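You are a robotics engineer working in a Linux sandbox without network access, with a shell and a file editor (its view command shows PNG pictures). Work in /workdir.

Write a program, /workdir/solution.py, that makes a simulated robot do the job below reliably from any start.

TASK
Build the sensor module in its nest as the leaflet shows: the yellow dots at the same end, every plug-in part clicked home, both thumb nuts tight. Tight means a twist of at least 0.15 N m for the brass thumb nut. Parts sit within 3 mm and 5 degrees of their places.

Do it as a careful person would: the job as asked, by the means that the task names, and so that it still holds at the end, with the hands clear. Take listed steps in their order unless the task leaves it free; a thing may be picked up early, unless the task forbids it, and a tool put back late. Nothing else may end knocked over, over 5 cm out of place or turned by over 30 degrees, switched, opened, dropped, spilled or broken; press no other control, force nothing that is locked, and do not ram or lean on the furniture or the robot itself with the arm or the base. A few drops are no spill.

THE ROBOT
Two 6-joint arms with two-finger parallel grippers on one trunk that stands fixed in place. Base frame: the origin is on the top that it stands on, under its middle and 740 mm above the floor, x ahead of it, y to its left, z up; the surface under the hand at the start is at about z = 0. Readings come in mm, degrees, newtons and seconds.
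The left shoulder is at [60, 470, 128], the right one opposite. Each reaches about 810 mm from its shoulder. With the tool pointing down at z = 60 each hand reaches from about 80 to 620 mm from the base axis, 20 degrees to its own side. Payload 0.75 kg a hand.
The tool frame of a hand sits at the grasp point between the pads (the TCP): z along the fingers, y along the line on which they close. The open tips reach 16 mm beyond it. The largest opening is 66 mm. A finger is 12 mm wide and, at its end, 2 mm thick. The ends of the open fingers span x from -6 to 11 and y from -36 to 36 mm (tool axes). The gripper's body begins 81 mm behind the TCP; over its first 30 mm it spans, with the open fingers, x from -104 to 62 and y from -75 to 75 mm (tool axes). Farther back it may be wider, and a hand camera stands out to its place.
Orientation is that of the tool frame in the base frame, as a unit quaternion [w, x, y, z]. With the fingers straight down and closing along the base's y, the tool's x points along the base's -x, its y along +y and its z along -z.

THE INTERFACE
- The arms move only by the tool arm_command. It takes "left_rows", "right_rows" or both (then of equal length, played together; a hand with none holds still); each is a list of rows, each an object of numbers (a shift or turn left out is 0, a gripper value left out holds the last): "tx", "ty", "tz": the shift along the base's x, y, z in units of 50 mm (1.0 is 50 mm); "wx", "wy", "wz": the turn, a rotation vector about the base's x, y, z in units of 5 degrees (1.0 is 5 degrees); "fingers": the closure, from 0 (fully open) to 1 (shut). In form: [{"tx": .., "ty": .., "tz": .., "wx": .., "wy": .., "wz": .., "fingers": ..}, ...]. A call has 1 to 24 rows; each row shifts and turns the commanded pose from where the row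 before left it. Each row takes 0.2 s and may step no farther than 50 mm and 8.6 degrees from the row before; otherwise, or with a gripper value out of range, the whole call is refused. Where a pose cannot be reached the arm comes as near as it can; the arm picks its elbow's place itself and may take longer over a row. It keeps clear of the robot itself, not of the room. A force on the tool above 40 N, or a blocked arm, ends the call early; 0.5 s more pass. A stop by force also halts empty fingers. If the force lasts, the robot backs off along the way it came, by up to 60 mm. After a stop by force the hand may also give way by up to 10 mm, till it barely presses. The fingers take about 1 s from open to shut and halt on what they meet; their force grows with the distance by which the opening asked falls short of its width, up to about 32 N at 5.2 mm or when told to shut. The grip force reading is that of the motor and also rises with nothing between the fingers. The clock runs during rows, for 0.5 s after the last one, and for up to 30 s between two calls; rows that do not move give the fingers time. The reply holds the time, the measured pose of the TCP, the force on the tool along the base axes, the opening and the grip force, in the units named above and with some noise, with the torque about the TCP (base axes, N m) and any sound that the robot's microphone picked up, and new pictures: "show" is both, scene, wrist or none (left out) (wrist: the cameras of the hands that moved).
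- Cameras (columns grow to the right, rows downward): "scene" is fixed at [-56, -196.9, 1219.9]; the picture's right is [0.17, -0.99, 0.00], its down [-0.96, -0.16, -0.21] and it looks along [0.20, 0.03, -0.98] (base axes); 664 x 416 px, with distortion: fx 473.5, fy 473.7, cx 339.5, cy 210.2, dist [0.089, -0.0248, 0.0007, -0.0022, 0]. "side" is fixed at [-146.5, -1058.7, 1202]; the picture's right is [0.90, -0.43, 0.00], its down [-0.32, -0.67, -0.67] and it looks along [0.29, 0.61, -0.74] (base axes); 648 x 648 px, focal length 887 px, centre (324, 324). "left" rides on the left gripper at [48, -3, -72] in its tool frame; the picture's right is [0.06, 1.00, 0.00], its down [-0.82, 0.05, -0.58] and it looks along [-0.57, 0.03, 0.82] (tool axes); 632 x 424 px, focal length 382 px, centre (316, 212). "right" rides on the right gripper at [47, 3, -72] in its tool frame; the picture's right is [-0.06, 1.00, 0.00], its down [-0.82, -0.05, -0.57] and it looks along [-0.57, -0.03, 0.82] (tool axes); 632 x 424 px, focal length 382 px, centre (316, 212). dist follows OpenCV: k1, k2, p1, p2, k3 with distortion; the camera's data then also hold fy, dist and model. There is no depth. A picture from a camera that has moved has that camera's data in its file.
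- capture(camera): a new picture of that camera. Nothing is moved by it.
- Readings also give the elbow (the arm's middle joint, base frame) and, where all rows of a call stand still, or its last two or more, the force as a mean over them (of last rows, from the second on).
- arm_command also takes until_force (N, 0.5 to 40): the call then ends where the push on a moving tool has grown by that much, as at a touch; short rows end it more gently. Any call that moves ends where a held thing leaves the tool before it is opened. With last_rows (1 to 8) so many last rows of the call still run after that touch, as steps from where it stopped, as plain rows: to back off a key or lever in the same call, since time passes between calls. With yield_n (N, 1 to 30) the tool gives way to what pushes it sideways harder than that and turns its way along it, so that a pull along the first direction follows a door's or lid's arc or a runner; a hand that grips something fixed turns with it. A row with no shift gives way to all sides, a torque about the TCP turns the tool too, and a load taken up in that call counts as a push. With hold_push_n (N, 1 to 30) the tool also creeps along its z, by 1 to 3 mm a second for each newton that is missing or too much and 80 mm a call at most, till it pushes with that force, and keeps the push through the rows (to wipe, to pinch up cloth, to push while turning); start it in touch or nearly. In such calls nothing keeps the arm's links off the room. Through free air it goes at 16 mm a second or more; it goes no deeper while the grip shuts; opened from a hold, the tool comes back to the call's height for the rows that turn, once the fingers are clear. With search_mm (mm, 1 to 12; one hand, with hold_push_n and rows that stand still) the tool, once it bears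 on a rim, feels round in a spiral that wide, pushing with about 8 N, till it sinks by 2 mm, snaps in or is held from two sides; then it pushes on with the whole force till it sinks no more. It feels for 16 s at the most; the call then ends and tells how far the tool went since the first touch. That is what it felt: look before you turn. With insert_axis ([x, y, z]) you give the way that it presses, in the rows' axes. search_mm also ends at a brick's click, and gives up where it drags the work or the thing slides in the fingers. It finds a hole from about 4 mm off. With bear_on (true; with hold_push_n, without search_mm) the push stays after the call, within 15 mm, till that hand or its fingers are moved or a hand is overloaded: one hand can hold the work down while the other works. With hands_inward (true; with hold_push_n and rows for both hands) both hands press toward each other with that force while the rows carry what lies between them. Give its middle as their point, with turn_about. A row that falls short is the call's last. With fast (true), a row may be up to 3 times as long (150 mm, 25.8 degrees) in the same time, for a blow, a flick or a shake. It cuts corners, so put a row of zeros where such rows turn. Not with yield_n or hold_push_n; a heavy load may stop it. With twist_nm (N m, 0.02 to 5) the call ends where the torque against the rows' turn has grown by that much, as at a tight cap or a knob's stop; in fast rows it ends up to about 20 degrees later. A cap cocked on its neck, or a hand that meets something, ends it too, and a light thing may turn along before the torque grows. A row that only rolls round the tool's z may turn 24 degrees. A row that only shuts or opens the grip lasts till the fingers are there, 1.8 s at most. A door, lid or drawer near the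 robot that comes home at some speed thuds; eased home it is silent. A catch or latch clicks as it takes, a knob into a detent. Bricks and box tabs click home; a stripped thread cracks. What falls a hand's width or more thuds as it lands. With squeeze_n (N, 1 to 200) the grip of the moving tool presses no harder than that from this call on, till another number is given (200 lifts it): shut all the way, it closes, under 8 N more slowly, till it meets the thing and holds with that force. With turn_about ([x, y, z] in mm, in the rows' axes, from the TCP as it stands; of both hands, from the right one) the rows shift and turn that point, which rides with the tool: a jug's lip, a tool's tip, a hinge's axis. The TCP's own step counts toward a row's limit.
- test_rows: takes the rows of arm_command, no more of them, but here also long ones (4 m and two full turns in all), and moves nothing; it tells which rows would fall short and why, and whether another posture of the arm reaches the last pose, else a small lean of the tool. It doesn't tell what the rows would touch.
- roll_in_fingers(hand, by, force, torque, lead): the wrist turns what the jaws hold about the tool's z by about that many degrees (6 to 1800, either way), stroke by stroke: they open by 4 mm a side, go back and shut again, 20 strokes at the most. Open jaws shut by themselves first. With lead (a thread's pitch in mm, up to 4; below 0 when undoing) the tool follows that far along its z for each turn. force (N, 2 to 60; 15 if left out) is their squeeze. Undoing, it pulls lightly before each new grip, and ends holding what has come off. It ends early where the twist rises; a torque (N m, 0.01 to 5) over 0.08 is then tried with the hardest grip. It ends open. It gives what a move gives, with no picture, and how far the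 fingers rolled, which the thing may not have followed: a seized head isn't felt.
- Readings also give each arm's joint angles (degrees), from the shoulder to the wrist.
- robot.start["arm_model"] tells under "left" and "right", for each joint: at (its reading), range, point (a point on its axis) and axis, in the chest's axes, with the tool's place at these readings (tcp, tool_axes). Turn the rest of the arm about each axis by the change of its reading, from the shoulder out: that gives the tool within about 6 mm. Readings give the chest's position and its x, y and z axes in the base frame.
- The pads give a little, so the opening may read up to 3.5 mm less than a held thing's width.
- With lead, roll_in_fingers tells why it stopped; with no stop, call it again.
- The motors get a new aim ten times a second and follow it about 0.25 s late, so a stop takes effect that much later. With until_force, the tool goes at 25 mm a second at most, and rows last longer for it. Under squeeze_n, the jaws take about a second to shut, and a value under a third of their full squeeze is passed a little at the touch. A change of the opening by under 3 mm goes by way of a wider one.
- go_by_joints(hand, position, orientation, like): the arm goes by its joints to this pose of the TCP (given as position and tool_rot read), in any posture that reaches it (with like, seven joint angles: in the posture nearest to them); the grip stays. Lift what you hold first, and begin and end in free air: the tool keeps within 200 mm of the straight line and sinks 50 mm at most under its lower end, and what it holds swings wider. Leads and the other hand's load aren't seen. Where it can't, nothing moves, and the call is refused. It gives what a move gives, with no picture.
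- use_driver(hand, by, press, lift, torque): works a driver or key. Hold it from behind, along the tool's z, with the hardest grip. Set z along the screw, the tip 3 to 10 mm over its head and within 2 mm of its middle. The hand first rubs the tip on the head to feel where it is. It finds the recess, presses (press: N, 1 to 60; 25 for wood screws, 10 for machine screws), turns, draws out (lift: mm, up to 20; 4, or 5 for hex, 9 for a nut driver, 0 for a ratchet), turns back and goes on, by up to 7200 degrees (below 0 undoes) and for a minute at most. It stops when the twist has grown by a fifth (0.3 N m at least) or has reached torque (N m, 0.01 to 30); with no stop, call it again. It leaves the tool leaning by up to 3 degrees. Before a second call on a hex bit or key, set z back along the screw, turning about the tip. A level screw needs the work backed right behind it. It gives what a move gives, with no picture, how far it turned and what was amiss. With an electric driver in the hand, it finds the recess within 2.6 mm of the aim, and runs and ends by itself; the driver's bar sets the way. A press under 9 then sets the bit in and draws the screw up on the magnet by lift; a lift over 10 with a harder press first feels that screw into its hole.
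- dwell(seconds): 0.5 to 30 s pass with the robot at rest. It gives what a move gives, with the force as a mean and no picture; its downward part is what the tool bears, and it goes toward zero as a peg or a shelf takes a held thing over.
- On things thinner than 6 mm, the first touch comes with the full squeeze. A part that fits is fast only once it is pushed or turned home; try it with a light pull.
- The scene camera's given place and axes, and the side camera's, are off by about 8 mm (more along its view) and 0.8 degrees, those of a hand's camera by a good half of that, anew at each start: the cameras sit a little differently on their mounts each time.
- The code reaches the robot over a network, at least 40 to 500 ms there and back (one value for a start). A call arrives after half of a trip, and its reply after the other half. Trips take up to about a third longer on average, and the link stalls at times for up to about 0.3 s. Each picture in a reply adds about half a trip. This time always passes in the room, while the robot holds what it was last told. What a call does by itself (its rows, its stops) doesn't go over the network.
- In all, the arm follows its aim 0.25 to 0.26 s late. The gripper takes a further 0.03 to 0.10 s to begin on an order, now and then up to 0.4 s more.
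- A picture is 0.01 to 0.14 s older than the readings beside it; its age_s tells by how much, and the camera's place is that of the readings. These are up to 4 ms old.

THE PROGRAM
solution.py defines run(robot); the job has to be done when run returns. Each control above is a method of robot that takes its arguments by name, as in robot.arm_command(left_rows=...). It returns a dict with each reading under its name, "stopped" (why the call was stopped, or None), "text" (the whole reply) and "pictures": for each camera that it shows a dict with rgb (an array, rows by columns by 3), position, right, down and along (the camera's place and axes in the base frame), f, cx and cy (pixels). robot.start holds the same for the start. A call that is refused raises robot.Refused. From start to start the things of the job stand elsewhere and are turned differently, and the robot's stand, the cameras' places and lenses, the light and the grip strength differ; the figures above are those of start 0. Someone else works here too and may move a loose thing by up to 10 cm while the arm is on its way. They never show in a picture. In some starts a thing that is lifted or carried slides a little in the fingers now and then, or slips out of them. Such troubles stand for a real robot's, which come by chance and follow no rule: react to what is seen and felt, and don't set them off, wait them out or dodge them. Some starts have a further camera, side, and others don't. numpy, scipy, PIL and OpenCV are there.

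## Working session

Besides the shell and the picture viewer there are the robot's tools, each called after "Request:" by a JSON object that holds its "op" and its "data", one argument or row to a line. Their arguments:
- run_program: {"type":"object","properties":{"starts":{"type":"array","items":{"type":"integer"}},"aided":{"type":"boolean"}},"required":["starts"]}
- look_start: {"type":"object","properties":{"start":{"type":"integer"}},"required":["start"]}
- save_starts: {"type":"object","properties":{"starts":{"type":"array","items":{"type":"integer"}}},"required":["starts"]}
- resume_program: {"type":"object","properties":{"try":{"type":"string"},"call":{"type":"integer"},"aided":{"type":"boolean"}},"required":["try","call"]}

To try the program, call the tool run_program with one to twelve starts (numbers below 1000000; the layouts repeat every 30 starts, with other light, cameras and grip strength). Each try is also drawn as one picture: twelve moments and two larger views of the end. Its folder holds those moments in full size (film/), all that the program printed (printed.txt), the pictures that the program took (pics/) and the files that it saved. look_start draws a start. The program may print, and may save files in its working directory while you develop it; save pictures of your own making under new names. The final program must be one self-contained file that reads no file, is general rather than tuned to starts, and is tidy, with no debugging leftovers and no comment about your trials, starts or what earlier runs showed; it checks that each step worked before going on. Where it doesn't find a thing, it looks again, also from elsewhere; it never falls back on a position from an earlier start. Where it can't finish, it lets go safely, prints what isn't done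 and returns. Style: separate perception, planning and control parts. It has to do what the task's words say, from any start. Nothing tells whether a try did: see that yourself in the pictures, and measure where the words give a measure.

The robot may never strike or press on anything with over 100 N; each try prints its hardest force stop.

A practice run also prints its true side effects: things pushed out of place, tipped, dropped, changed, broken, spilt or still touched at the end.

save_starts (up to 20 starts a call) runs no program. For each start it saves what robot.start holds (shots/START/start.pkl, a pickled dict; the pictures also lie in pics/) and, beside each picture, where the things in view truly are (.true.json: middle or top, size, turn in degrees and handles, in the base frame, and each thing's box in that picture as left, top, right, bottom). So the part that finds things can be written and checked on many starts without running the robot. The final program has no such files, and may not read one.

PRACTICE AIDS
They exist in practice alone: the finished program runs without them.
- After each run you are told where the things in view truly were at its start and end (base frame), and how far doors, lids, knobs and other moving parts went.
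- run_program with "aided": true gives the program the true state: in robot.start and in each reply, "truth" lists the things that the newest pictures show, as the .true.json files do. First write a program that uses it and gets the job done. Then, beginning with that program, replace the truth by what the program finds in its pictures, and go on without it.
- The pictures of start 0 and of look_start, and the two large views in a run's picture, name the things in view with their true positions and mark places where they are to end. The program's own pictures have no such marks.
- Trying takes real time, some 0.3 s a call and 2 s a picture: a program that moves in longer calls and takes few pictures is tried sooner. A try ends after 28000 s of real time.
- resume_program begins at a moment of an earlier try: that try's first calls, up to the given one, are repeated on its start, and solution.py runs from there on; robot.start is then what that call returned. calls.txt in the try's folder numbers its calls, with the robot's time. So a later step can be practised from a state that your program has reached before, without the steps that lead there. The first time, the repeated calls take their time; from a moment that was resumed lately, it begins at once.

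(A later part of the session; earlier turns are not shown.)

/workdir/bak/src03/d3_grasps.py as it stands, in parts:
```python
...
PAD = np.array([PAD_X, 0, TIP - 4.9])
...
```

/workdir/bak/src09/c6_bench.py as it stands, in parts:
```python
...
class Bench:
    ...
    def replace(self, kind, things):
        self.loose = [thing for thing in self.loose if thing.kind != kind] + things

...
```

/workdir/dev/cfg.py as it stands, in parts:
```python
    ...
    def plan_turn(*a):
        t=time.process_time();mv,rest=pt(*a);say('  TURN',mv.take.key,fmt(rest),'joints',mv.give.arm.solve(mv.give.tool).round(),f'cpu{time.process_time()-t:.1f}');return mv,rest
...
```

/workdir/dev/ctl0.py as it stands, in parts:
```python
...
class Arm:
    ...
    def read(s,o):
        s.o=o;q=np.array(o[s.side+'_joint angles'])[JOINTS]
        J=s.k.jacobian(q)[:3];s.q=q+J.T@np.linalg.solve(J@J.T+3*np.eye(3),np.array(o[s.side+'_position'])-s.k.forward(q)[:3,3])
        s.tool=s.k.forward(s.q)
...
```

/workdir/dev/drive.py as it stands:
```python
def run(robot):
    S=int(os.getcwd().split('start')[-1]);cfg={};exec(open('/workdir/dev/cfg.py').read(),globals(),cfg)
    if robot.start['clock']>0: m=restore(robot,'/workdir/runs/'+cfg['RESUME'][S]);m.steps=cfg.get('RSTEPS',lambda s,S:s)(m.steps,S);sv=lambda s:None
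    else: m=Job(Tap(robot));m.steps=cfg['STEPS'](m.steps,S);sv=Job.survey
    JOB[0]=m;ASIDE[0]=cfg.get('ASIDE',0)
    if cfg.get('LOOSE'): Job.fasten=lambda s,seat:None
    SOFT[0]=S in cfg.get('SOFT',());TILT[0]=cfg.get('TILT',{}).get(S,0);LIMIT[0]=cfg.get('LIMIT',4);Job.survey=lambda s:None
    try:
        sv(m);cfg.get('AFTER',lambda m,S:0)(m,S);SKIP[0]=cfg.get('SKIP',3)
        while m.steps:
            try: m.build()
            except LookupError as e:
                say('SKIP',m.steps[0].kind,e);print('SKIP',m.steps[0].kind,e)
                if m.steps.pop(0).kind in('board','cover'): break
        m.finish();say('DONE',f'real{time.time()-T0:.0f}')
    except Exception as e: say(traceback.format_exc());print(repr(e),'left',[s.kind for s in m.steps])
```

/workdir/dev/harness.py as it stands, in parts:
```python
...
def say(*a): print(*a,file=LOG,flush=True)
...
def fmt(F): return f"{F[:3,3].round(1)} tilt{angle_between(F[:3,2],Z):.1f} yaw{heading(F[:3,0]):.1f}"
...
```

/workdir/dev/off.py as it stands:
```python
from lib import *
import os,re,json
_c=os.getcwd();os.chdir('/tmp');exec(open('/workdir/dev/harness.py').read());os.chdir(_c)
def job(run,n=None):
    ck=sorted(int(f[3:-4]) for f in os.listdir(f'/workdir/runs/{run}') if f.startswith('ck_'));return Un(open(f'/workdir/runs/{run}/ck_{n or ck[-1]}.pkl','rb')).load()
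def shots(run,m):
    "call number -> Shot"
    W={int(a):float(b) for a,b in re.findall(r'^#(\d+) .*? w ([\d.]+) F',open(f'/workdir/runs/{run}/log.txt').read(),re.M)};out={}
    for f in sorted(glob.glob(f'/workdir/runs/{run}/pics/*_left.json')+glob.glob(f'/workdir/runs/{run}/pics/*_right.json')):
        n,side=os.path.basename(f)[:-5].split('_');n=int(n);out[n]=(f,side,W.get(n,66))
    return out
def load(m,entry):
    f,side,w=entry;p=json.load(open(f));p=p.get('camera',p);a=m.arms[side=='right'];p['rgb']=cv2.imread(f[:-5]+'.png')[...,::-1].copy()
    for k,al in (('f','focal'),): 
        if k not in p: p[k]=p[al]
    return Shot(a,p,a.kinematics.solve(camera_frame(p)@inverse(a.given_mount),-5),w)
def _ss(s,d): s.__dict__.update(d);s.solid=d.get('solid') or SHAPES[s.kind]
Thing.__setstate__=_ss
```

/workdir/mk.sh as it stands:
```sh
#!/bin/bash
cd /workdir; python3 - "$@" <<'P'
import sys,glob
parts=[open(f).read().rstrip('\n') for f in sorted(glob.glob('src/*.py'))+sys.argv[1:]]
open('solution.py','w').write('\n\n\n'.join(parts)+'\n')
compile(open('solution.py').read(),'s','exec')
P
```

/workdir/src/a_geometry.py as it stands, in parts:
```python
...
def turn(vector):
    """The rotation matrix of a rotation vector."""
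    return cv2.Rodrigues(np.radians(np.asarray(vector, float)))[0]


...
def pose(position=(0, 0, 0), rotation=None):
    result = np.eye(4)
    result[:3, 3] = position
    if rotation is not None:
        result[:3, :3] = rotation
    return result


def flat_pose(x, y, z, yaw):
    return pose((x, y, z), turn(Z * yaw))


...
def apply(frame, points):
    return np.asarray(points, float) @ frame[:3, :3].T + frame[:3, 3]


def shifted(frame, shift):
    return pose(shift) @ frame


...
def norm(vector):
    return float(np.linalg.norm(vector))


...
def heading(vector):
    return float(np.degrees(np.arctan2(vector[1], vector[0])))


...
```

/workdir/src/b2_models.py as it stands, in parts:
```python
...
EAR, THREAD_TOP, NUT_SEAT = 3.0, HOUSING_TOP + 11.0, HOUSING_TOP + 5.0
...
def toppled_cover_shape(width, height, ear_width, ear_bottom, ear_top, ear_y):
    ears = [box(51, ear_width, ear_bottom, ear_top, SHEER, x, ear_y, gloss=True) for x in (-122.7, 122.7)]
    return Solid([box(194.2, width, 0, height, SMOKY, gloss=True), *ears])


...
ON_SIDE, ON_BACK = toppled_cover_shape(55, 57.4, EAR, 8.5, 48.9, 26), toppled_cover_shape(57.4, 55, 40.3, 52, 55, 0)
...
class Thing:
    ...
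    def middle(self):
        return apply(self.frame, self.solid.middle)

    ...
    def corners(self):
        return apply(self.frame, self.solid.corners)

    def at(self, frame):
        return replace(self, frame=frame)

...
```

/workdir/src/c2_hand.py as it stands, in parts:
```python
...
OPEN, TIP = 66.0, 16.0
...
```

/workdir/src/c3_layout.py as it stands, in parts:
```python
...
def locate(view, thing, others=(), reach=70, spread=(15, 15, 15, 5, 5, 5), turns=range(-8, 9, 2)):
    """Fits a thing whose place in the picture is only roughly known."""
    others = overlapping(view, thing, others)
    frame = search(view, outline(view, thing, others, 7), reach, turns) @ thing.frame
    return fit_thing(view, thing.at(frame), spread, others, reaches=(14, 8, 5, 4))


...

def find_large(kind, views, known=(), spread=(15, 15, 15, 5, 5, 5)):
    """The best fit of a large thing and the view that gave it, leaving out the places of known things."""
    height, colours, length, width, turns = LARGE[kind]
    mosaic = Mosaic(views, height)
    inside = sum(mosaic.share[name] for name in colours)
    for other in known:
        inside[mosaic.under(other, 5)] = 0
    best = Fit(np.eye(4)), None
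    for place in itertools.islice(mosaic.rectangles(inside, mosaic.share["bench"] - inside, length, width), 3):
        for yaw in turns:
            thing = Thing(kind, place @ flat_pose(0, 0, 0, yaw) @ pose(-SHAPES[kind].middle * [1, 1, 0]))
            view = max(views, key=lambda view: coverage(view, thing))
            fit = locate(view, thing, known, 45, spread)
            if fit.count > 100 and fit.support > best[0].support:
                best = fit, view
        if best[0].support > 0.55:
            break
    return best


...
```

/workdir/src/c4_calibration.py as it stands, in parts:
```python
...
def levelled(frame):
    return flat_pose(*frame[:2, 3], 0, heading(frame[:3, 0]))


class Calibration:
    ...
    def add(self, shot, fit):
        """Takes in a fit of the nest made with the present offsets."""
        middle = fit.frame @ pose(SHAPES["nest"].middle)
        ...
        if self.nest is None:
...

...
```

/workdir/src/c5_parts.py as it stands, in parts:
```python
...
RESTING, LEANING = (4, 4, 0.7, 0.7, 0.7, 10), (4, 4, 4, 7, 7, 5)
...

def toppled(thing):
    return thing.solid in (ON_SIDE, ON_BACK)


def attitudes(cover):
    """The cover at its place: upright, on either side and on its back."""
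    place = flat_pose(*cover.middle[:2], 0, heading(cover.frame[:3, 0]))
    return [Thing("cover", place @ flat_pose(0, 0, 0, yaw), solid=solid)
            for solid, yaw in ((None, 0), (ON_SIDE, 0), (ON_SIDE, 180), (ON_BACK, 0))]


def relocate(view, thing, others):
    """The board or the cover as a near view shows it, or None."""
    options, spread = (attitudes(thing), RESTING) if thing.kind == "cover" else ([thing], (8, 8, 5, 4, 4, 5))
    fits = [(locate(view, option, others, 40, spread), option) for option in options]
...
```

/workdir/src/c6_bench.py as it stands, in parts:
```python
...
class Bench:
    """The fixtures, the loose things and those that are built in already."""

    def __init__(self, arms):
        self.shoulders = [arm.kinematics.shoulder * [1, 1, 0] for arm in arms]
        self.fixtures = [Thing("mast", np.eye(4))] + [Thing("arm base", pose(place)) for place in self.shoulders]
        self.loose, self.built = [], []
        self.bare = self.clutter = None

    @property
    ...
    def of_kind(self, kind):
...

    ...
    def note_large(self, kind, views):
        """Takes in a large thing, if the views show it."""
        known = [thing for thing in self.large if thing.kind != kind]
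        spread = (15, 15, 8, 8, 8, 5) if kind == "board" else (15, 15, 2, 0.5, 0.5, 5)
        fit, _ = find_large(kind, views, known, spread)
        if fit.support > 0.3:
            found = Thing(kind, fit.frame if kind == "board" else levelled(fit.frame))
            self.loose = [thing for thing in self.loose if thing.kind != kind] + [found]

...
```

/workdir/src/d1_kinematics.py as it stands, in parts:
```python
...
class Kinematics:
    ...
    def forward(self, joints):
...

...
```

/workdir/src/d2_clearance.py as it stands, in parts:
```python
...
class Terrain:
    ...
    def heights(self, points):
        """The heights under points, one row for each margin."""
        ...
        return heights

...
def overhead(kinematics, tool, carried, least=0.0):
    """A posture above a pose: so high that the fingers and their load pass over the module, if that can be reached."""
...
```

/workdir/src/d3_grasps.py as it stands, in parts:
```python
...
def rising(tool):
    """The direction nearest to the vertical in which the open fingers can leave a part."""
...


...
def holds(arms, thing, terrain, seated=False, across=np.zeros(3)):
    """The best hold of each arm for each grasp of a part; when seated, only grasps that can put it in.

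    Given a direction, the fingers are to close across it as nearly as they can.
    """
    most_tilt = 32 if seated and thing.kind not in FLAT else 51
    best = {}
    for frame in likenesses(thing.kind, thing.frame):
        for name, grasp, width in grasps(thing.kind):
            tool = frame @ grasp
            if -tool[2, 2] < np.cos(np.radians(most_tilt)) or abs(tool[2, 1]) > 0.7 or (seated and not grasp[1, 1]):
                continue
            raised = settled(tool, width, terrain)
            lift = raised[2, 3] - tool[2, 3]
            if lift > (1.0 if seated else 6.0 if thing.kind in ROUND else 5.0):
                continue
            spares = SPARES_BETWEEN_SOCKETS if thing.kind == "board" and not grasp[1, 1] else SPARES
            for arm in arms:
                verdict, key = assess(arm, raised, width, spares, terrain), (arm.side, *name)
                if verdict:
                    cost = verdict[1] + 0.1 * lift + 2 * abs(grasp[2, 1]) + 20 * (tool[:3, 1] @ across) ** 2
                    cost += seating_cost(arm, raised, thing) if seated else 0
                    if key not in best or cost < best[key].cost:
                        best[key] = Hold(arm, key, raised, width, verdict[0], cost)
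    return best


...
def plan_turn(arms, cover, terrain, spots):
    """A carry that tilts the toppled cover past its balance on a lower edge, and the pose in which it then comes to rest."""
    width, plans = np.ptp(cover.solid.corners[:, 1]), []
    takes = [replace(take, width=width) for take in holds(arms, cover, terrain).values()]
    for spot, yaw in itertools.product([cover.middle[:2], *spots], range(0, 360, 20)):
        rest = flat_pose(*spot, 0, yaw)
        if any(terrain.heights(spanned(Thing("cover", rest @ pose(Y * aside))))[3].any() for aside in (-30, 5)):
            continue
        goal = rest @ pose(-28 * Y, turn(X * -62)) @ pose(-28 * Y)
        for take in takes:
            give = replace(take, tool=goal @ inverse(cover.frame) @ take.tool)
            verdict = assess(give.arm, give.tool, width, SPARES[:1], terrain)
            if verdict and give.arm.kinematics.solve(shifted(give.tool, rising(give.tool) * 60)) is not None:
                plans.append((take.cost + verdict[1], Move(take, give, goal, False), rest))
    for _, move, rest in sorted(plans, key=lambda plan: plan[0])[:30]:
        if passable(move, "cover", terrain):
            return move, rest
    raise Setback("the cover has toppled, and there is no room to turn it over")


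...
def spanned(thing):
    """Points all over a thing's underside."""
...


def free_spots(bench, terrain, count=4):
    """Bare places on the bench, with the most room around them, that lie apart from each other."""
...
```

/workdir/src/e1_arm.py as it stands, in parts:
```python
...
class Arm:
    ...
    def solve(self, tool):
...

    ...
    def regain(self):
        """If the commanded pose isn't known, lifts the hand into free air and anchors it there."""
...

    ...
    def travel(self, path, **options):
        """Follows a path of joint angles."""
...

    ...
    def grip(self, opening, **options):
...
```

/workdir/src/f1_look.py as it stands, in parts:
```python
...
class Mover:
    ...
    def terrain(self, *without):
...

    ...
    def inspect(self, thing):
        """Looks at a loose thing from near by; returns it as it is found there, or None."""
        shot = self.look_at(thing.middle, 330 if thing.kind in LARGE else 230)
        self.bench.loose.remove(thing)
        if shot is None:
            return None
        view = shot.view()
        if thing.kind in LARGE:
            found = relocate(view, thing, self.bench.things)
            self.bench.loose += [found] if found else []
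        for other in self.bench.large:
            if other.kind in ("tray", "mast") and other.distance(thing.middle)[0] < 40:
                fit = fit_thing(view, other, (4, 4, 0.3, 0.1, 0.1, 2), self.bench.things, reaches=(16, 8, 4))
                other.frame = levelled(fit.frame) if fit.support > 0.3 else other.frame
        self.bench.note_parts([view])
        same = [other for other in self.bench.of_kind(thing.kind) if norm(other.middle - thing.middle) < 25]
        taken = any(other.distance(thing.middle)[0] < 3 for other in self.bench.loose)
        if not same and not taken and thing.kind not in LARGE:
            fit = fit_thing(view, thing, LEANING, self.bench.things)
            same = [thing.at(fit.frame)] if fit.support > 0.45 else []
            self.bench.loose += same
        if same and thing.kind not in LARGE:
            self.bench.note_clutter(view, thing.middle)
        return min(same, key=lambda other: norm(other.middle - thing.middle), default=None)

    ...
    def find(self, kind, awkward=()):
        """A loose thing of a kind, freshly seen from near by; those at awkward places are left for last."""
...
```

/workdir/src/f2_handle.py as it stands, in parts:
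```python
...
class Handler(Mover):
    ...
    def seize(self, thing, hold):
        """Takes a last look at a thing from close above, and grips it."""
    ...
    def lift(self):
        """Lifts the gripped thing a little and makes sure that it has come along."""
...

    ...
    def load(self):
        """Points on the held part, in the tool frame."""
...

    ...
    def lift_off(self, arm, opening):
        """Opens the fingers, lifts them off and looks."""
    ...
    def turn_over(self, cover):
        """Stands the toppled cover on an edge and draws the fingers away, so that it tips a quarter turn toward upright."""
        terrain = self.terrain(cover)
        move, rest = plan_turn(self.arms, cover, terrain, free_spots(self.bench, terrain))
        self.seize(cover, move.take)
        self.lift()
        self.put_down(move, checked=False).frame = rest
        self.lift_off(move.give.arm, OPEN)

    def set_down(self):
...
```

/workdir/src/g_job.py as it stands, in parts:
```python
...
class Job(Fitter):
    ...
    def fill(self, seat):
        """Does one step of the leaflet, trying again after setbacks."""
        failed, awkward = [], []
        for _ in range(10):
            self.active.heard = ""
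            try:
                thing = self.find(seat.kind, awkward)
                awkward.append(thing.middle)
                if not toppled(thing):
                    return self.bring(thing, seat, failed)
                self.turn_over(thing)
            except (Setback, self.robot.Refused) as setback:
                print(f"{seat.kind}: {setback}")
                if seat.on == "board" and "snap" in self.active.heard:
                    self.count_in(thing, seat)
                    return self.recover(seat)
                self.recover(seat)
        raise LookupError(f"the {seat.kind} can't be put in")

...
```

```bash
cd /workdir && grep -n -A6 "^def levelled" src/*.py; grep -n "^RESTING\|^LEANING" src/*.py; cat > dev/t95.py <<'EOF'
from off import *
import time
rng=np.random.default_rng(1)
for run in sys.argv[1:]:
    m=job(run);c0=m.bench.of_kind('cover')[0];res=[]
    for k in range(14):
        c=Thing('cover',flat_pose(*(c0.middle[:2]+rng.uniform(-60,60,2)),0,rng.uniform(0,360)),solid=ON_SIDE)
        m.bench.loose=[t for t in m.bench.loose if t.kind!='cover'];ter=m.terrain()
        if ter.heights(spanned(c))[3].any(): continue
        m.bench.loose.append(c);t=time.time()
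        try: mv,rest=plan_turn(m.arms,c,ter,free_spots(m.bench,ter));res.append(f'ok{norm(rest[:2,3]-c.middle[:2]):.0f}')
        except Setback: res.append(f'NO({len(holds(m.arms,c,ter))})')
    print(run,c0.middle.round(),res,flush=True)
EOF
cat dev/lib.py | head -20; ./mk.sh dev/harness.py dev/spy.py dev/drive.py >/dev/null; cd dev && python t95.py 047_start60 047_start61 047_start63 047_start115 047_start116
```

```text
src/c4_calibration.py:5:def levelled(frame):
src/c4_calibration.py-6-    return flat_pose(*frame[:2, 3], 0, heading(frame[:3, 0]))
src/c4_calibration.py-7-
src/c4_calibration.py-8-
src/c4_calibration.py-9-class Calibration:
src/c4_calibration.py-10-    """Finds the joint offsets of both arms, and the nest's place, that make all views of it agree."""
src/c4_calibration.py-11-
src/c5_parts.py:124:RESTING, LEANING = (4, 4, 0.7, 0.7, 0.7, 10), (4, 4, 4, 7, 7, 5)
import sys,glob,pickle,time
sys.path.insert(0,'/workdir');sys.path.insert(0,'/workdir/dev')
for _f in sorted(glob.glob('/workdir/src/*.py')): exec(compile(open(_f).read(),_f,'exec'))
from data import *
from mont import mont
np.set_printoptions(suppress=True,linewidth=200,precision=2)
def qR(q): return Rotation.from_quat(np.roll(q,-1)).as_matrix()
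def camframe(p): return pose(p['position'],Rotation.from_matrix(np.array([p['right'],p['down'],p['along']]).T).as_matrix())
def toolpose(o,side): return pose(o[side+'_position'],qR(o[side+'_tool_rot']))
def draw(view,lines,scale=2,crop=None,flip=True):
    im=cv2.resize(np.ascontiguousarray(view.rgb[...,::-1]),None,fx=scale,fy=scale,interpolation=cv2.INTER_CUBIC)
    for k,px in enumerate(lines):
        for u,v in (px+.5)*scale-.5: cv2.circle(im,(int(round(u*4)),int(round(v*4))),4,[(255,0,255),(0,255,255),(0,0,255)][k%3],-1,cv2.LINE_AA,2)
    if crop:
        c=np.concatenate(lines).mean(0)*scale if len(crop)==2 else np.array(crop[2:])*scale
        x=int(np.clip(c[0]-crop[0]/2,0,im.shape[1]-crop[0]));y=int(np.clip(c[1]-crop[1]/2,0,im.shape[0]-crop[1]));im=im[y:y+crop[1],x:x+crop[0]]
    return np.ascontiguousarray(im[::-1,::-1]) if flip else im
047_start60 [ 412. -525.   28.] ['ok0', 'ok0', 'ok0', 'ok0', 'ok0', 'ok0', 'ok0', 'ok0', 'ok0', 'ok0']
047_start61 [ 335. -475.   29.] ['ok0', 'ok0', 'ok0', 'ok0', 'ok0', 'NO(13)', 'ok0', 'ok0']
047_start63 [ 342. -293.   28.] ['ok0', 'ok0', 'ok0', 'ok0', 'ok0']
047_start115 [ 491. -380.   29.] ['ok0', 'ok0', 'ok0', 'ok0', 'ok0', 'ok0', 'ok0', 'ok0', 'ok0', 'ok0']
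047_start116 [ 511. -343.   28.] ['ok0', 'ok0', 'ok0', 'ok0', 'ok0', 'ok0', 'ok0', 'ok0']
```

```bash
cd /workdir && python - <<'EOF'
import re
def sub(f,a,b):
    s=open(f).read();assert s.count(a)==1,(f,a,s.count(a));open(f,'w').write(s.replace(a,b))
s=open('src/c5_parts.py').read();s=s[:s.index('\n\ndef toppled(thing)')];open('src/c5_parts.py','w').write(s)
sub('src/c3_layout.py','''def find_large(kind, views, known=(), spread=(15, 15, 15, 5, 5, 5)):''','''def toppled(thing):
    return thing.solid in (ON_SIDE, ON_BACK)


def attitudes(thing, upset):
    """The ways in which a thing may lie at its place; an upset cover may be upright, on either side or on its back."""
    if thing.kind != "cover" or not upset:
        return [thing]
    place = flat_pose(*thing.middle[:2], 0, heading(thing.frame[:3, 0]))
    return [Thing("cover", place @ flat_pose(0, 0, 0, yaw), solid=solid)
            for solid, yaw in ((None, 0), (ON_SIDE, 0), (ON_SIDE, 180), (ON_BACK, 0))]


def find_large(kind, views, known=(), spread=(15, 15, 15, 5, 5, 5), upset=False):''')
sub('src/c3_layout.py','''            fit = locate(view, thing, known, 45, spread)
''','''            fit = max((locate(view, way, known, 45, spread) for way in attitudes(thing, upset)), key=lambda fit: fit.support)
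''')
open('src/c5_parts.py','a').write('''

def relocate(view, thing, others, upset):
    """The board or the cover as a near view shows it, or None."""
    spread = (8, 8, 5, 4, 4, 5) if thing.kind == "board" else RESTING
    fits = [(locate(view, way, others, 40, spread), way) for way in attitudes(thing, upset)]
    fit, way = max(fits, key=lambda pair: pair[0].support)
    return way.at(levelled(fit.frame) if toppled(way) else fit.frame) if fit.support > 0.35 else None
''')
sub('src/c6_bench.py','''    """The fixtures, the loose things and those that are built in already."""''','''    """The fixtures, the loose things and those that are built in already; `upset` are the kinds that had a setback."""''')
sub('src/c6_bench.py','self.loose, self.built = [], []','self.loose, self.built, self.upset = [], [], set()')
sub('src/c6_bench.py','find_large(kind, views, known, spread)','find_large(kind, views, known, spread, kind in self.upset)')
sub('src/f1_look.py','relocate(view, thing, self.bench.things)','relocate(view, thing, self.bench.things, thing.kind in self.bench.upset)')
sub('src/g_job.py','''                print(f"{seat.kind}: {setback}")
''','''                print(f"{seat.kind}: {setback}")
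                self.bench.upset.add(seat.kind)
''')
sub('src/d3_grasps.py','''    """A carry that tilts the toppled cover past its balance on a lower edge, and the pose in which it then comes to rest."""
    width, plans = np.ptp(cover.solid.corners[:, 1]), []
    takes = [replace(take, width=width) for take in holds(arms, cover, terrain).values()]
''','''    """A carry that tilts the toppled cover past its balance on a lower edge, and the pose in which it then comes to rest.

    The pads take it by its upper edges, for a deeper grip would hook its rim.
    """
    (_, width, height), plans = np.ptp(cover.solid.corners, axis=0), []
    takes = [replace(take, width=width - 0.5, tool=shifted(take.tool, Z * (height - 2 - apply(take.tool, PAD)[2])))
             for take in holds(arms, cover, terrain).values()]
''')
sub('src/d3_grasps.py','turn(X * -62)','turn(X * -64)')
sub('src/d3_grasps.py','''            if verdict and give.arm.kinematics.solve(shifted(give.tool, rising(give.tool) * 60)) is not None:
''','''            if verdict:
''')
sub('src/f2_handle.py','''.frame = rest
        self.lift_off(move.give.arm, OPEN)
''','''.frame = rest
''')
EOF
cat > dev/cfg.py <<'EOF'
RESUME={}
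STEPS=lambda s,S:[x for x in s if x.kind=='cover']
LIMIT=4
SKIP=4
def AFTER(m,S):
    g=globals();rl=g['relocate'];pt=g['plan_turn']
    def relocate(view,thing,others,upset):
        if thing.kind=='cover': say('  SUPPORTS',[round(locate(view,o,others,40,RESTING).support,2) for o in attitudes(thing,True)])
        return rl(view,thing,others,upset)
    def plan_turn(*a):
        t=time.process_time();mv,rest=pt(*a);say('  TURN',mv.take.key,fmt(rest),'joints',mv.give.arm.solve(mv.give.tool).round(),f'cpu{time.process_time()-t:.1f}');return mv,rest
    g['relocate']=relocate;g['plan_turn']=plan_turn
    c=m.find('cover');m.bench.upset.add('cover')
    if S%3==2:
        take=min(holds(m.arms,c,m.terrain(c)).values(),key=lambda h:h.cost);m.seize(c,take);m.lift();a=take.arm
        up=a.kinematics.forward(overhead(a.kinematics,a.tool,m.load()));a.travel([a.solve(up)])
        for ang in (55,-55,45,-45,35,-35):
            j=a.kinematics.solve(pose(up[:3,3],turn(c.frame[:3,0]*ang)@up[:3,:3]))
            if j is not None: a.travel([j]);break
        with contextlib.suppress(Setback): a.grip(OPEN)
        m.held=None;c.frame=levelled(c.frame);c.light=1.0;m.bench.loose.append(c);a.regain();say('DROPPED')
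        return
    m.turn_over(c)
    if S%3==1:
        c=m.find('cover');c.frame=c.frame@flat_pose(0,0,0,180);c.solid=toppled_cover_shape(55,57.4,EAR,8.5,48.9,-26);m.turn_over(c)
    say('TOPPLED')
EOF
grep -n "relocate\|locate" dev/spy.py dev/drive.py dev/harness.py | head; sed -n 1,60p dev/drive.py; ./mk.sh dev/harness.py dev/spy.py dev/drive.py; cd dev && python t95.py 047_start60 047_start63
```

```text
dev/spy.py:15:        if caller not in('judged','locate','refit','fit_in_hand'): note(caller,view,thing,f,others,pose(thing.middle) if pivot is None else pivot)
def run(robot):
    S=int(os.getcwd().split('start')[-1]);cfg={};exec(open('/workdir/dev/cfg.py').read(),globals(),cfg)
    if robot.start['clock']>0: m=restore(robot,'/workdir/runs/'+cfg['RESUME'][S]);m.steps=cfg.get('RSTEPS',lambda s,S:s)(m.steps,S);sv=lambda s:None
    else: m=Job(Tap(robot));m.steps=cfg['STEPS'](m.steps,S);sv=Job.survey
    JOB[0]=m;ASIDE[0]=cfg.get('ASIDE',0)
    if cfg.get('LOOSE'): Job.fasten=lambda s,seat:None
    SOFT[0]=S in cfg.get('SOFT',());TILT[0]=cfg.get('TILT',{}).get(S,0);LIMIT[0]=cfg.get('LIMIT',4);Job.survey=lambda s:None
    try:
        sv(m);cfg.get('AFTER',lambda m,S:0)(m,S);SKIP[0]=cfg.get('SKIP',3)
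        while m.steps:
            try: m.build()
            except LookupError as e:
                say('SKIP',m.steps[0].kind,e);print('SKIP',m.steps[0].kind,e)
                if m.steps.pop(0).kind in('board','cover'): break
        m.finish();say('DONE',f'real{time.time()-T0:.0f}')
    except Exception as e: say(traceback.format_exc());print(repr(e),'left',[s.kind for s in m.steps])
047_start60 [ 412. -525.   28.] ['ok0', 'ok0', 'ok0', 'ok0', 'ok0', 'ok0', 'ok0', 'ok0', 'ok0', 'ok0']
047_start63 [ 342. -293.   28.] ['ok0', 'NO(13)', 'ok0', 'ok0', 'ok0', 'ok0', 'ok0']
```

Request:
{"op": "run_program", "data": {
  "starts": [60,63,115,116],
  "aided": true
}}

```text
start 60: the program ran to its end; ended at 192 s after 71 calls; force stops 0; side effects: none; picture: runs/048_start60/film.png
truly, at the start (base frame, mm): circuit board middle [89.0, -280.0, 5.0], turned -172.0 degrees; clear cover middle [415.0, -524.0, 28.0], turned -89.0 degrees; spacer middle [430.0, 93.0, 7.0], turned 147.0 degrees; spacer middle [168.0, 64.0, 7.0], turned -165.0 degrees; spacer middle [284.0, 397.0, 7.0], turned 35.0 degrees; spacer middle [475.0, 244.0, 7.0], turned -13.0 degrees; terminal plug middle [244.0, 280.0, 15.0], turned 59.0 degrees; blade fuse middle [381.0, -90.0, 5.0], turned 113.0 degrees; blade fuse middle [146.0, -94.0, 5.0], turned 145.0 degrees; relay middle [164.0, -147.0, 16.0], turned -65.0 degrees; red sensor card middle [237.0, 159.0, 25.0], turned -92.0 degrees; blue sensor card middle [301.0, 308.0, 25.0], turned -92.0 degrees; yellow sensor card middle [239.0, 259.0, 25.0], turned -92.0 degrees; terminal plug middle [62.0, 175.0, 12.0], turned -12.0 degrees; brass thumb nut middle [387.0, 301.0, 16.0], turned 164.0 degrees; brass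 thumb nut middle [352.0, 180.0, 16.0], turned -28.0 degrees
truly, at the end (base frame, mm): circuit board middle [89.0, -280.0, 5.0], turned -172.0 degrees; clear cover middle [269.0, -100.0, 56.0], turned -90.0 degrees; spacer middle [430.0, 93.0, 7.0], turned 147.0 degrees; spacer middle [168.0, 64.0, 7.0], turned -165.0 degrees; spacer middle [284.0, 397.0, 7.0], turned 35.0 degrees; spacer middle [475.0, 244.0, 7.0], turned -13.0 degrees; terminal plug middle [244.0, 280.0, 15.0], turned 59.0 degrees; blade fuse middle [381.0, -90.0, 5.0], turned 113.0 degrees; blade fuse middle [146.0, -94.0, 5.0], turned 145.0 degrees; relay middle [164.0, -147.0, 16.0], turned -65.0 degrees; red sensor card middle [237.0, 159.0, 25.0], turned -92.0 degrees; blue sensor card middle [301.0, 308.0, 25.0], turned -92.0 degrees; yellow sensor card middle [239.0, 259.0, 25.0], turned -92.0 degrees; terminal plug middle [62.0, 175.0, 12.0], turned -12.0 degrees; brass thumb nut middle [387.0, 301.0, 16.0], turned 164.0 degrees; brass thumb nut middle [352.0, 180.0, 16.0], turned -28.0 degrees

start 63: the program ran to its end; ended at 208 s after 81 calls; force stops 0; side effects: none; picture: runs/048_start63/film.png
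truly, at the start (base frame, mm): circuit board middle [8.0, -250.0, 5.0], turned 92.0 degrees; clear cover middle [340.0, -293.0, 28.0], turned 96.0 degrees; spacer middle [313.0, 140.0, 7.0], turned 76.0 degrees; spacer middle [371.0, 453.0, 7.0], turned 19.0 degrees; spacer middle [418.0, 104.0, 7.0], turned 147.0 degrees; spacer middle [307.0, -38.0, 7.0], turned -153.0 degrees; terminal plug middle [301.0, 304.0, 20.0], turned -9.0 degrees; blade fuse middle [210.0, 186.0, 13.0], turned 104.0 degrees; blade fuse middle [373.0, -72.0, 5.0], turned 137.0 degrees; relay middle [197.0, 282.0, 24.0], turned -32.0 degrees; red sensor card middle [169.0, 224.0, 25.0], turned -95.0 degrees; blue sensor card middle [243.0, 368.0, 25.0], turned -95.0 degrees; yellow sensor card middle [179.0, 323.0, 25.0], turned -95.0 degrees; terminal plug middle [284.0, 150.0, 7.0], turned 102.0 degrees; brass thumb nut middle [486.0, 298.0, 8.0], turned 171.0 degrees; brass thumb nut middle [362.0, 91.0, 8.0], turned 135.0 degrees
truly, at the end (base frame, mm): circuit board middle [8.0, -250.0, 5.0], turned 92.0 degrees; clear cover middle [220.0, -50.0, 56.0], turned -90.0 degrees; spacer middle [313.0, 140.0, 7.0], turned 76.0 degrees; spacer middle [371.0, 453.0, 7.0], turned 19.0 degrees; spacer middle [418.0, 104.0, 7.0], turned 147.0 degrees; spacer middle [307.0, -38.0, 7.0], turned -153.0 degrees; terminal plug middle [301.0, 304.0, 20.0], turned -9.0 degrees; blade fuse middle [210.0, 186.0, 13.0], turned 104.0 degrees; blade fuse middle [373.0, -72.0, 5.0], turned 137.0 degrees; relay middle [197.0, 282.0, 24.0], turned -32.0 degrees; red sensor card middle [169.0, 224.0, 25.0], turned -95.0 degrees; blue sensor card middle [243.0, 368.0, 25.0], turned -95.0 degrees; yellow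 sensor card middle [179.0, 323.0, 25.0], turned -95.0 degrees; terminal plug middle [284.0, 150.0, 7.0], turned 102.0 degrees; brass thumb nut middle [486.0, 298.0, 8.0], turned 171.0 degrees; brass thumb nut middle [362.0, 91.0, 8.0], turned 135.0 degrees
cover: the fingers closed to 57 mm on the cover

start 115: the program ran to its end; ended at 226 s after 103 calls; force stops 0; side effects: none; picture: runs/048_start115/film.png
truly, at the start (base frame, mm): circuit board middle [148.0, -274.0, 5.0], turned -68.0 degrees; clear cover middle [502.0, -398.0, 28.0], turned 157.0 degrees; spacer middle [480.0, 446.0, 7.0], turned -148.0 degrees; spacer middle [358.0, -28.0, 7.0], turned -24.0 degrees; spacer middle [411.0, 417.0, 15.0], turned -82.0 degrees; spacer middle [283.0, 375.0, 15.0], turned 163.0 degrees; terminal plug middle [339.0, 347.0, 15.0], turned -8.0 degrees; blade fuse middle [135.0, 65.0, 5.0], turned -5.0 degrees; blade fuse middle [399.0, -124.0, 5.0], turned 58.0 degrees; relay middle [314.0, 485.0, 14.0], turned -179.0 degrees; red sensor card middle [248.0, 250.0, 25.0], turned -88.0 degrees; blue sensor card middle [301.0, 402.0, 25.0], turned -88.0 degrees; yellow sensor card middle [243.0, 350.0, 25.0], turned -88.0 degrees; terminal plug middle [257.0, 192.0, 7.0], turned -107.0 degrees; brass thumb nut middle [513.0, 208.0, 8.0], turned -105.0 degrees; brass thumb nut middle [456.0, 162.0, 8.0], turned -115.0 degrees
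truly, at the end (base frame, mm): circuit board middle [148.0, -274.0, 5.0], turned -68.0 degrees; clear cover middle [270.0, 1.0, 56.0], turned -90.0 degrees; spacer middle [480.0, 446.0, 7.0], turned -148.0 degrees; spacer middle [358.0, -28.0, 7.0], turned -24.0 degrees; spacer middle [411.0, 417.0, 15.0], turned -82.0 degrees; spacer middle [283.0, 375.0, 15.0], turned 163.0 degrees; terminal plug middle [339.0, 347.0, 15.0], turned -8.0 degrees; blade fuse middle [135.0, 65.0, 5.0], turned -5.0 degrees; blade fuse middle [399.0, -124.0, 5.0], turned 58.0 degrees; relay middle [314.0, 485.0, 14.0], turned -179.0 degrees; red sensor card middle [248.0, 250.0, 25.0], turned -88.0 degrees; blue sensor card middle [301.0, 402.0, 25.0], turned -88.0 degrees; yellow sensor card middle [243.0, 350.0, 25.0], turned -88.0 degrees; terminal plug middle [257.0, 192.0, 7.0], turned -107.0 degrees; brass thumb nut middle [513.0, 208.0, 8.0], turned -105.0 degrees; brass thumb nut middle [456.0, 162.0, 8.0], turned -115.0 degrees

start 116: the program ran to its end; ended at 189 s after 74 calls; force stops 0; side effects: none; picture: runs/048_start116/film.png
truly, at the start (base frame, mm): circuit board middle [110.0, -247.0, 5.0], turned -73.0 degrees; clear cover middle [515.0, -345.0, 28.0], turned 136.0 degrees; spacer middle [92.0, 318.0, 7.0], turned 56.0 degrees; spacer middle [274.0, 502.0, 7.0], turned -22.0 degrees; spacer middle [486.0, 470.0, 7.0], turned 52.0 degrees; spacer middle [414.0, 316.0, 15.0], turned -97.0 degrees; terminal plug middle [321.0, 332.0, 20.0], turned 16.0 degrees; blade fuse middle [46.0, 98.0, 5.0], turned 78.0 degrees; blade fuse middle [550.0, 268.0, 5.0], turned -29.0 degrees; relay middle [423.0, 64.0, 16.0], turned -26.0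 degrees; red sensor card middle [240.0, 255.0, 25.0], turned -90.0 degrees; blue sensor card middle [300.0, 405.0, 25.0], turned -90.0 degrees; yellow sensor card middle [240.0, 355.0, 25.0], turned -90.0 degrees; terminal plug middle [372.0, 189.0, 7.0], turned -129.0 degrees; brass thumb nut middle [563.0, 389.0, 8.0], turned -58.0 degrees; brass thumb nut middle [477.0, 305.0, 8.0], turned 47.0 degrees
truly, at the end (base frame, mm): circuit board middle [110.0, -247.0, 5.0], turned -73.0 degrees; clear cover middle [270.0, 1.0, 56.0], turned 90.0 degrees; spacer middle [92.0, 318.0, 7.0], turned 56.0 degrees; spacer middle [274.0, 502.0, 7.0], turned -22.0 degrees; spacer middle [486.0, 470.0, 7.0], turned 52.0 degrees; spacer middle [414.0, 316.0, 15.0], turned -97.0 degrees; terminal plug middle [321.0, 332.0, 20.0], turned 16.0 degrees; blade fuse middle [46.0, 98.0, 5.0], turned 78.0 degrees; blade fuse middle [550.0, 268.0, 5.0], turned -29.0 degrees; relay middle [423.0, 64.0, 16.0], turned -26.0 degrees; red sensor card middle [240.0, 255.0, 25.0], turned -90.0 degrees; blue sensor card middle [300.0, 405.0, 25.0], turned -90.0 degrees; yellow sensor card middle [240.0, 355.0, 25.0], turned -90.0 degrees; terminal plug middle [372.0, 189.0, 7.0], turned -129.0 degrees; brass thumb nut middle [563.0, 389.0, 8.0], turned -58.0 degrees; brass thumb nut middle [477.0, 305.0, 8.0], turned 47.0 degrees
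```

```bash
cd /workdir && for s in 60 63 115 116; do echo == $s; grep -E "SUPPORTS|TRUE|TURN|inspected|cover:|TOPPLED|DROPPED|Stopped|=====|Setback|SETBACK|closed" runs/048_start$s/log.txt | cut -c1-170 | head -40; grep -oE " w 5[0-9.]+" runs/048_start$s/log.txt | uniq | tr '\n' ' '; done 2>&1
```

```text
== 60
  SUPPORTS [0.52, 0.35, 0.41, 0.41]
  inspected cover ('[ 411.5 -526.1    1.6] tilt0.1 yaw90.7', 0.0) was [ 412. -525.   28.] v001_inspect_cover.jpg
  TRUE [415.0, -524.0, 28.0] tilt 0 yaw -89.0 [0.0, 55.0]
  TURN ('right', 0, np.int64(0)) [ 411.5 -526.2    0. ] tilt0.0 yaw0.0 joints [ 21.  27. 113. -57.  83.  53.] cpu0.1
TOPPLED
===== cover t118 cpu15 real214 rss305
  SUPPORTS [0.5, 0.59, 0.72, 0.45]
  inspected cover ('[ 410.8 -531.     0. ] tilt0.0 yaw-177.0', 0.0) was [ 412. -526.   28.] v004_inspect_cover.jpg
  TRUE [413.0, -527.0, 29.0] tilt 90 yaw -177.0 [0.0, 58.0]
  TURN ('right', 0, np.int64(0)) [ 410.8 -531.     0. ] tilt0.0 yaw0.0 joints [  22.   25.  115.  -57.   83. -127.] cpu0.1
  SUPPORTS [0.57, 0.41, 0.42, 0.43]
  inspected cover ('[ 412.5 -528.     2. ] tilt0.6 yaw3.5', 0.0) was [ 411. -531.   29.] v007_inspect_cover.jpg
  TRUE [413.0, -524.0, 28.0] tilt 0 yaw 4.0 [0.0, 55.0]
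  TRUE [269.0, -100.0, 56.0] tilt 0 yaw -90.0 [28.0, 83.0]
 w 57.7  w 54.3  w 57.4 == 63
  SUPPORTS [0.63, 0.46, 0.5, 0.48]
  inspected cover ('[ 341.7 -293.7   -0.2] tilt0.1 yaw95.9', 0.0) was [ 342. -294.   28.] v001_inspect_cover.jpg
  TRUE [340.0, -293.0, 28.0] tilt 0 yaw 96.0 [0.0, 55.0]
  TURN ('right', 0, np.int64(-10)) [ 341.7 -293.7    0. ] tilt0.0 yaw80.0 joints [  68.   13.  140.  -78.   67. -124.] cpu0.1
TOPPLED
===== cover t120 cpu15 real218 rss305
  SUPPORTS [0.4, 0.46, 0.56, 0.37]
  inspected cover ('[ 336.7 -287.9    0. ] tilt0.0 yaw-100.3', 0.0) was [ 342. -294.   28.] v004_inspect_cover.jpg
  TRUE [334.0, -291.0, 29.0] tilt 90 yaw 80.0 [0.0, 58.0]
  TURN ('right', 0, np.int64(10)) [ 336.7 -287.9    0. ] tilt0.0 yaw80.0 joints [ 70.  14. 138. -76.  68.  55.] cpu0.1
  SUPPORTS [0.61, 0.64, 0.44, 0.53]
  inspected cover ('[ 324.8 -281.9    0. ] tilt0.0 yaw79.8', 0.0) was [ 337. -288.   29.] v007_inspect_cover.jpg
  TRUE [325.0, -281.0, 28.0] tilt 0 yaw -100.0 [0.0, 55.0]
  TURN ('right', 0, np.int64(0)) [ 324.8 -281.9    0. ] tilt0.0 yaw80.0 joints [ 73.  10. 145. -85.  64.  62.] cpu0.0
SETBACK the fingers closed to 57 mm on the cover
  SUPPORTS [0.62, 0.55, 0.52, 0.53]
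  inspected cover ('[ 327.3 -281.     1.2] tilt0.2 yaw80.1', 0.0) was [ 325. -287.   29.] v009_inspect_cover.jpg
  TRUE [324.0, -281.0, 28.0] tilt 0 yaw -100.0 [0.0, 55.0]
  TRUE [220.0, -50.0, 56.0] tilt 0 yaw -90.0 [28.0, 83.0]
 w 57.5  w 54.3  w 57.2 == 115
  SUPPORTS [0.58, 0.47, 0.47, 0.43]
  inspected cover ('[ 500.4 -392.9    0.9] tilt0.5 yaw157.5', 0.0) was [ 500. -392.   28.] v001_inspect_cover.jpg
  TRUE [502.0, -398.0, 28.0] tilt 0 yaw 157.0 [0.0, 55.0]
  TURN ('right', 0, np.int64(0)) [ 500.3 -392.6    0. ] tilt0.0 yaw40.0 joints [ 36.  28. 111. -75.  68.  45.] cpu0.4
  SUPPORTS [0.49, 0.5, 0.62, 0.45]
  inspected cover ('[ 504.6 -396.7    0. ] tilt0.0 yaw-139.2', 0.0) was [ 500. -393.   28.] v004_inspect_cover.jpg
  TRUE [508.0, -401.0, 29.0] tilt 90 yaw 41.0 [0.0, 58.0]
  TURN ('right', 0, np.int64(0)) [ 504.6 -396.7    0. ] tilt0.0 yaw40.0 joints [ 36.  28. 110. -75.  68.  44.] cpu0.1
TOPPLED
===== cover t128 cpu16 real245 rss304
  SUPPORTS [0.38, 0.46, 0.39, 0.54]
  inspected cover ('[ 502.9 -394.2    0. ] tilt0.0 yaw40.6', 0.0) was [ 505. -397.   29.] v007_inspect_cover.jpg
  TRUE [505.0, -399.0, 28.0] tilt 180 yaw 40.0 [0.0, 55.0]
  TURN ('right', 0, np.int64(0)) [ 502.9 -394.2    0. ] tilt0.0 yaw40.0 joints [ 36.  28. 110. -75.  68.  44.] cpu0.1
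  SUPPORTS [0.5, 0.63, 0.51, 0.51]
  inspected cover ('[ 500.7 -387.1    0. ] tilt0.0 yaw40.4', 0.0) was [ 503. -394.   28.] v010_inspect_cover.jpg
  TRUE [503.0, -392.0, 29.0] tilt 90 yaw 40.0 [0.0, 58.0]
  TURN ('right', 0, np.int64(0)) [ 500.7 -387.1    0. ] tilt0.0 yaw40.0 joints [ 37.  28. 110. -74.  69.  44.] cpu0.1
  SUPPORTS [0.61, 0.51, 0.48, 0.46]
  inspected cover ('[ 497.2 -379.4    0.6] tilt1.4 yaw40.7', 0.0) was [ 501. -387.   29.] v013_inspect_cover.jpg
  TRUE [499.0, -385.0, 28.0] tilt 0 yaw 40.0 [0.0, 55.0]
  TRUE [270.0, 1.0, 56.0] tilt 0 yaw -90.0 [28.0, 83.0]
 w 57.6  w 54.3  w 57.2  w 54.3  w 57.2 == 116
  SUPPORTS [0.58, 0.46, 0.4, 0.38]
  inspected cover ('[ 511.6 -341.3    1. ] tilt0.4 yaw135.9', 0.0) was [ 514. -341.   28.] v001_inspect_cover.jpg
  TRUE [515.0, -345.0, 28.0] tilt 0 yaw 136.0 [0.0, 55.0]
DROPPED
===== cover t98 cpu15 real183 rss304
  SUPPORTS [0.33, 0.37, 0.31, 0.32]
  inspected cover None was [ 512. -341.   28.] v004_inspect_cover.jpg
  TRUE [469.0, -349.0, 29.0] tilt 90 yaw 151.0 [0.0, 58.0]
  SUPPORTS [0.4, 0.57, 0.54, 0.36]
  inspected cover ('[ 467.9 -347.1    0. ] tilt0.0 yaw-28.8', 0.0) was [ 465. -344.   28.] v005_inspect_cover.jpg
  TRUE [469.0, -349.0, 29.0] tilt 90 yaw 151.0 [0.0, 58.0]
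  TURN ('right', 0, np.int64(0)) [ 467.9 -347.1    0. ] tilt0.0 yaw40.0 joints [ 44.  28. 109. -69.  74.  46.] cpu0.1
  SUPPORTS [0.58, 0.5, 0.49, 0.46]
  inspected cover ('[ 459.7 -336.9   -0.2] tilt1.7 yaw41.4', 0.0) was [ 468. -347.   29.] v008_inspect_cover.jpg
  TRUE [463.0, -341.0, 28.0] tilt 0 yaw -138.0 [0.0, 55.0]
  TRUE [270.0, 1.0, 56.0] tilt 0 yaw 90.0 [28.0, 83.0]
 w 57.4  w 54.3  w 57.6  w 57.4 
```

```bash
cd /workdir && python - <<'EOF'
def sub(f,a,b):
    s=open(f).read();assert s.count(a)==1,(f,a,s.count(a));open(f,'w').write(s.replace(a,b))
sub('src/c5_parts.py','key=lambda pair: pair[0].support)','key=lambda pair: pair[0].support - 0.04 * toppled(pair[1]))')
EOF
./mk.sh; cp -r src bak/src14; cp solution.py bak/solution_src14_plain.py; python -m pyflakes solution.py 2>&1 | head; python -c "import ast;ast.parse(open('solution.py').read())"; awk 'length>130' solution.py | wc -l; diff bak/solution_src13_plain.py solution.py; head -30 solution.py
```

```text
python3.13: No module named pyflakes
0
249c249
< SMOKY = (115, 130, 132)
---
> SMOKY, SHEER = (115, 130, 132), (108, 128, 142)
295c295
<     ears = box(296.5, 40.3, 0, EAR, (108, 128, 142), gloss=True)
---
>     ears = box(296.5, 40.3, 0, EAR, SHEER, gloss=True)
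298a299,303
> def toppled_cover_shape(width, height, ear_width, ear_bottom, ear_top, ear_y):
>     ears = [box(51, ear_width, ear_bottom, ear_top, SHEER, x, ear_y, gloss=True) for x in (-122.7, 122.7)]
>     return Solid([box(194.2, width, 0, height, SMOKY, gloss=True), *ears])
> 
> 
360a366,367
> # on its side, the cover is open toward +y
> ON_SIDE, ON_BACK = toppled_cover_shape(55, 57.4, EAR, 8.5, 48.9, 26), toppled_cover_shape(57.4, 55, 40.3, 52, 55, 0)
790c797
<     return fit_thing(view, Thing(thing.kind, frame), spread, others, reaches=(14, 8, 5, 4))
---
>     return fit_thing(view, thing.at(frame), spread, others, reaches=(14, 8, 5, 4))
798c805,818
< def find_large(kind, views, known=(), spread=(15, 15, 15, 5, 5, 5)):
---
> def toppled(thing):
>     return thing.solid in (ON_SIDE, ON_BACK)
> 
> 
> def attitudes(thing, upset):
>     """The ways in which a thing may lie at its place; an upset cover may be upright, on either side or on its back."""
>     if thing.kind != "cover" or not upset:
>         return [thing]
>     place = flat_pose(*thing.middle[:2], 0, heading(thing.frame[:3, 0]))
>     return [Thing("cover", place @ flat_pose(0, 0, 0, yaw), solid=solid)
>             for solid, yaw in ((None, 0), (ON_SIDE, 0), (ON_SIDE, 180), (ON_BACK, 0))]
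> 
> 
> def find_large(kind, views, known=(), spread=(15, 15, 15, 5, 5, 5), upset=False):
810c830
<             fit = locate(view, thing, known, 45, spread)
---
>             fit = max((locate(view, way, known, 45, spread) for way in attitudes(thing, upset)), key=lambda fit: fit.support)
1054a1075,1082
> def relocate(view, thing, others, upset):
>     """The board or the cover as a near view shows it, or None."""
>     spread = (8, 8, 5, 4, 4, 5) if thing.kind == "board" else RESTING
>     fits = [(locate(view, way, others, 40, spread), way) for way in attitudes(thing, upset)]
>     fit, way = max(fits, key=lambda pair: pair[0].support - 0.04 * toppled(pair[1]))
>     return way.at(levelled(fit.frame) if toppled(way) else fit.frame) if fit.support > 0.35 else None
> 
> 
1124c1152
<     """The fixtures, the loose things and those that are built in already."""
---
>     """The fixtures, the loose things and those that are built in already; `upset` are the kinds that had a setback."""
1129c1157
<         self.loose, self.built = [], []
---
>         self.loose, self.built, self.upset = [], [], set()
1153c1181
<         fit, _ = find_large(kind, views, known, spread)
---
>         fit, _ = find_large(kind, views, known, spread, kind in self.upset)
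1681a1710,1733
> def plan_turn(arms, cover, terrain, spots):
>     """A carry that tilts the toppled cover past its balance on a lower edge, and the pose in which it then comes to rest.
> 
>     The pads take it by its upper edges, for a deeper grip would hook its rim.
>     """
>     (_, width, height), plans = np.ptp(cover.solid.corners, axis=0), []
>     takes = [replace(take, width=width - 0.5, tool=shifted(take.tool, Z * (height - 2 - apply(take.tool, PAD)[2])))
>              for take in holds(arms, cover, terrain).values()]
>     for spot, yaw in itertools.product([cover.middle[:2], *spots], range(0, 360, 20)):
>         rest = flat_pose(*spot, 0, yaw)
>         if any(terrain.heights(spanned(Thing("cover", rest @ pose(Y * aside))))[3].any() for aside in (-30, 5)):
>             continue
>         goal = rest @ pose(-28 * Y, turn(X * -64)) @ pose(-28 * Y)
>         for take in takes:
>             give = replace(take, tool=goal @ inverse(cover.frame) @ take.tool)
>             verdict = assess(give.arm, give.tool, width, SPARES[:1], terrain)
>             if verdict:
>                 plans.append((take.cost + verdict[1], Move(take, give, goal, False), rest))
>     for _, move, rest in sorted(plans, key=lambda plan: plan[0])[:30]:
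>         if passable(move, "cover", terrain):
>             return move, rest
>     raise Setback("the cover has toppled, and there is no room to turn it over")
> 
> 
2052,2053c2104,2105
<             fit = locate(view, thing, self.bench.things, 40, (8, 8, 5, 4, 4, 5) if thing.kind == "board" else RESTING)
<             self.bench.loose += [thing.at(fit.frame)] if fit.support > 0.35 else []
---
>             found = relocate(view, thing, self.bench.things, thing.kind in self.bench.upset)
>             self.bench.loose += [found] if found else []
2293a2346,2353
>     def turn_over(self, cover):
>         """Stands the toppled cover on an edge and draws the fingers away, so that it tips a quarter turn toward upright."""
>         terrain = self.terrain(cover)
>         move, rest = plan_turn(self.arms, cover, terrain, free_spots(self.bench, terrain))
>         self.seize(cover, move.take)
>         self.lift()
>         self.put_down(move, checked=False).frame = rest
> 
2580c2640,2642
<                 return self.bring(thing, seat, failed)
---
>                 if not toppled(thing):
>                     return self.bring(thing, seat, failed)
>                 self.turn_over(thing)
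2582a2645
>                 self.bench.upset.add(seat.kind)
"""Builds the sensor module in its nest: spacers, board, plug-in parts, cover and two thumb nuts.

Perception fits models of the things to the pictures of the hand cameras, which are calibrated on the nest first.
Planning picks free ways, grasps and, where a part lies wrong, a place to grasp it anew. Control carries this out,
checks each step by sight, touch or sound, and tries again after a setback.
"""

import contextlib
import functools
import itertools
from dataclasses import dataclass, field, replace

import cv2
import numpy as np
from scipy import ndimage
from scipy.optimize import least_squares
from scipy.spatial.transform import Rotation


class Setback(Exception):
    """A step didn't work; it may be tried again."""


# =============================================================================
# Geometry: poses are 4 x 4 matrices, lengths are in mm, angles in degrees
# =============================================================================

X, Y, Z = np.eye(3)
```

```bash
cd /workdir && grep -n "locate(" solution.py
```

```text
793:def locate(view, thing, others=(), reach=70, spread=(15, 15, 15, 5, 5, 5), turns=range(-8, 9, 2)):
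830:            fit = max((locate(view, way, known, 45, spread) for way in attitudes(thing, upset)), key=lambda fit: fit.support)
1075:def relocate(view, thing, others, upset):
1078:    fits = [(locate(view, way, others, 40, spread), way) for way in attitudes(thing, upset)]
2076:                fit = locate(view, nest, reach=90)
2104:            found = relocate(view, thing, self.bench.things, thing.kind in self.bench.upset)
```

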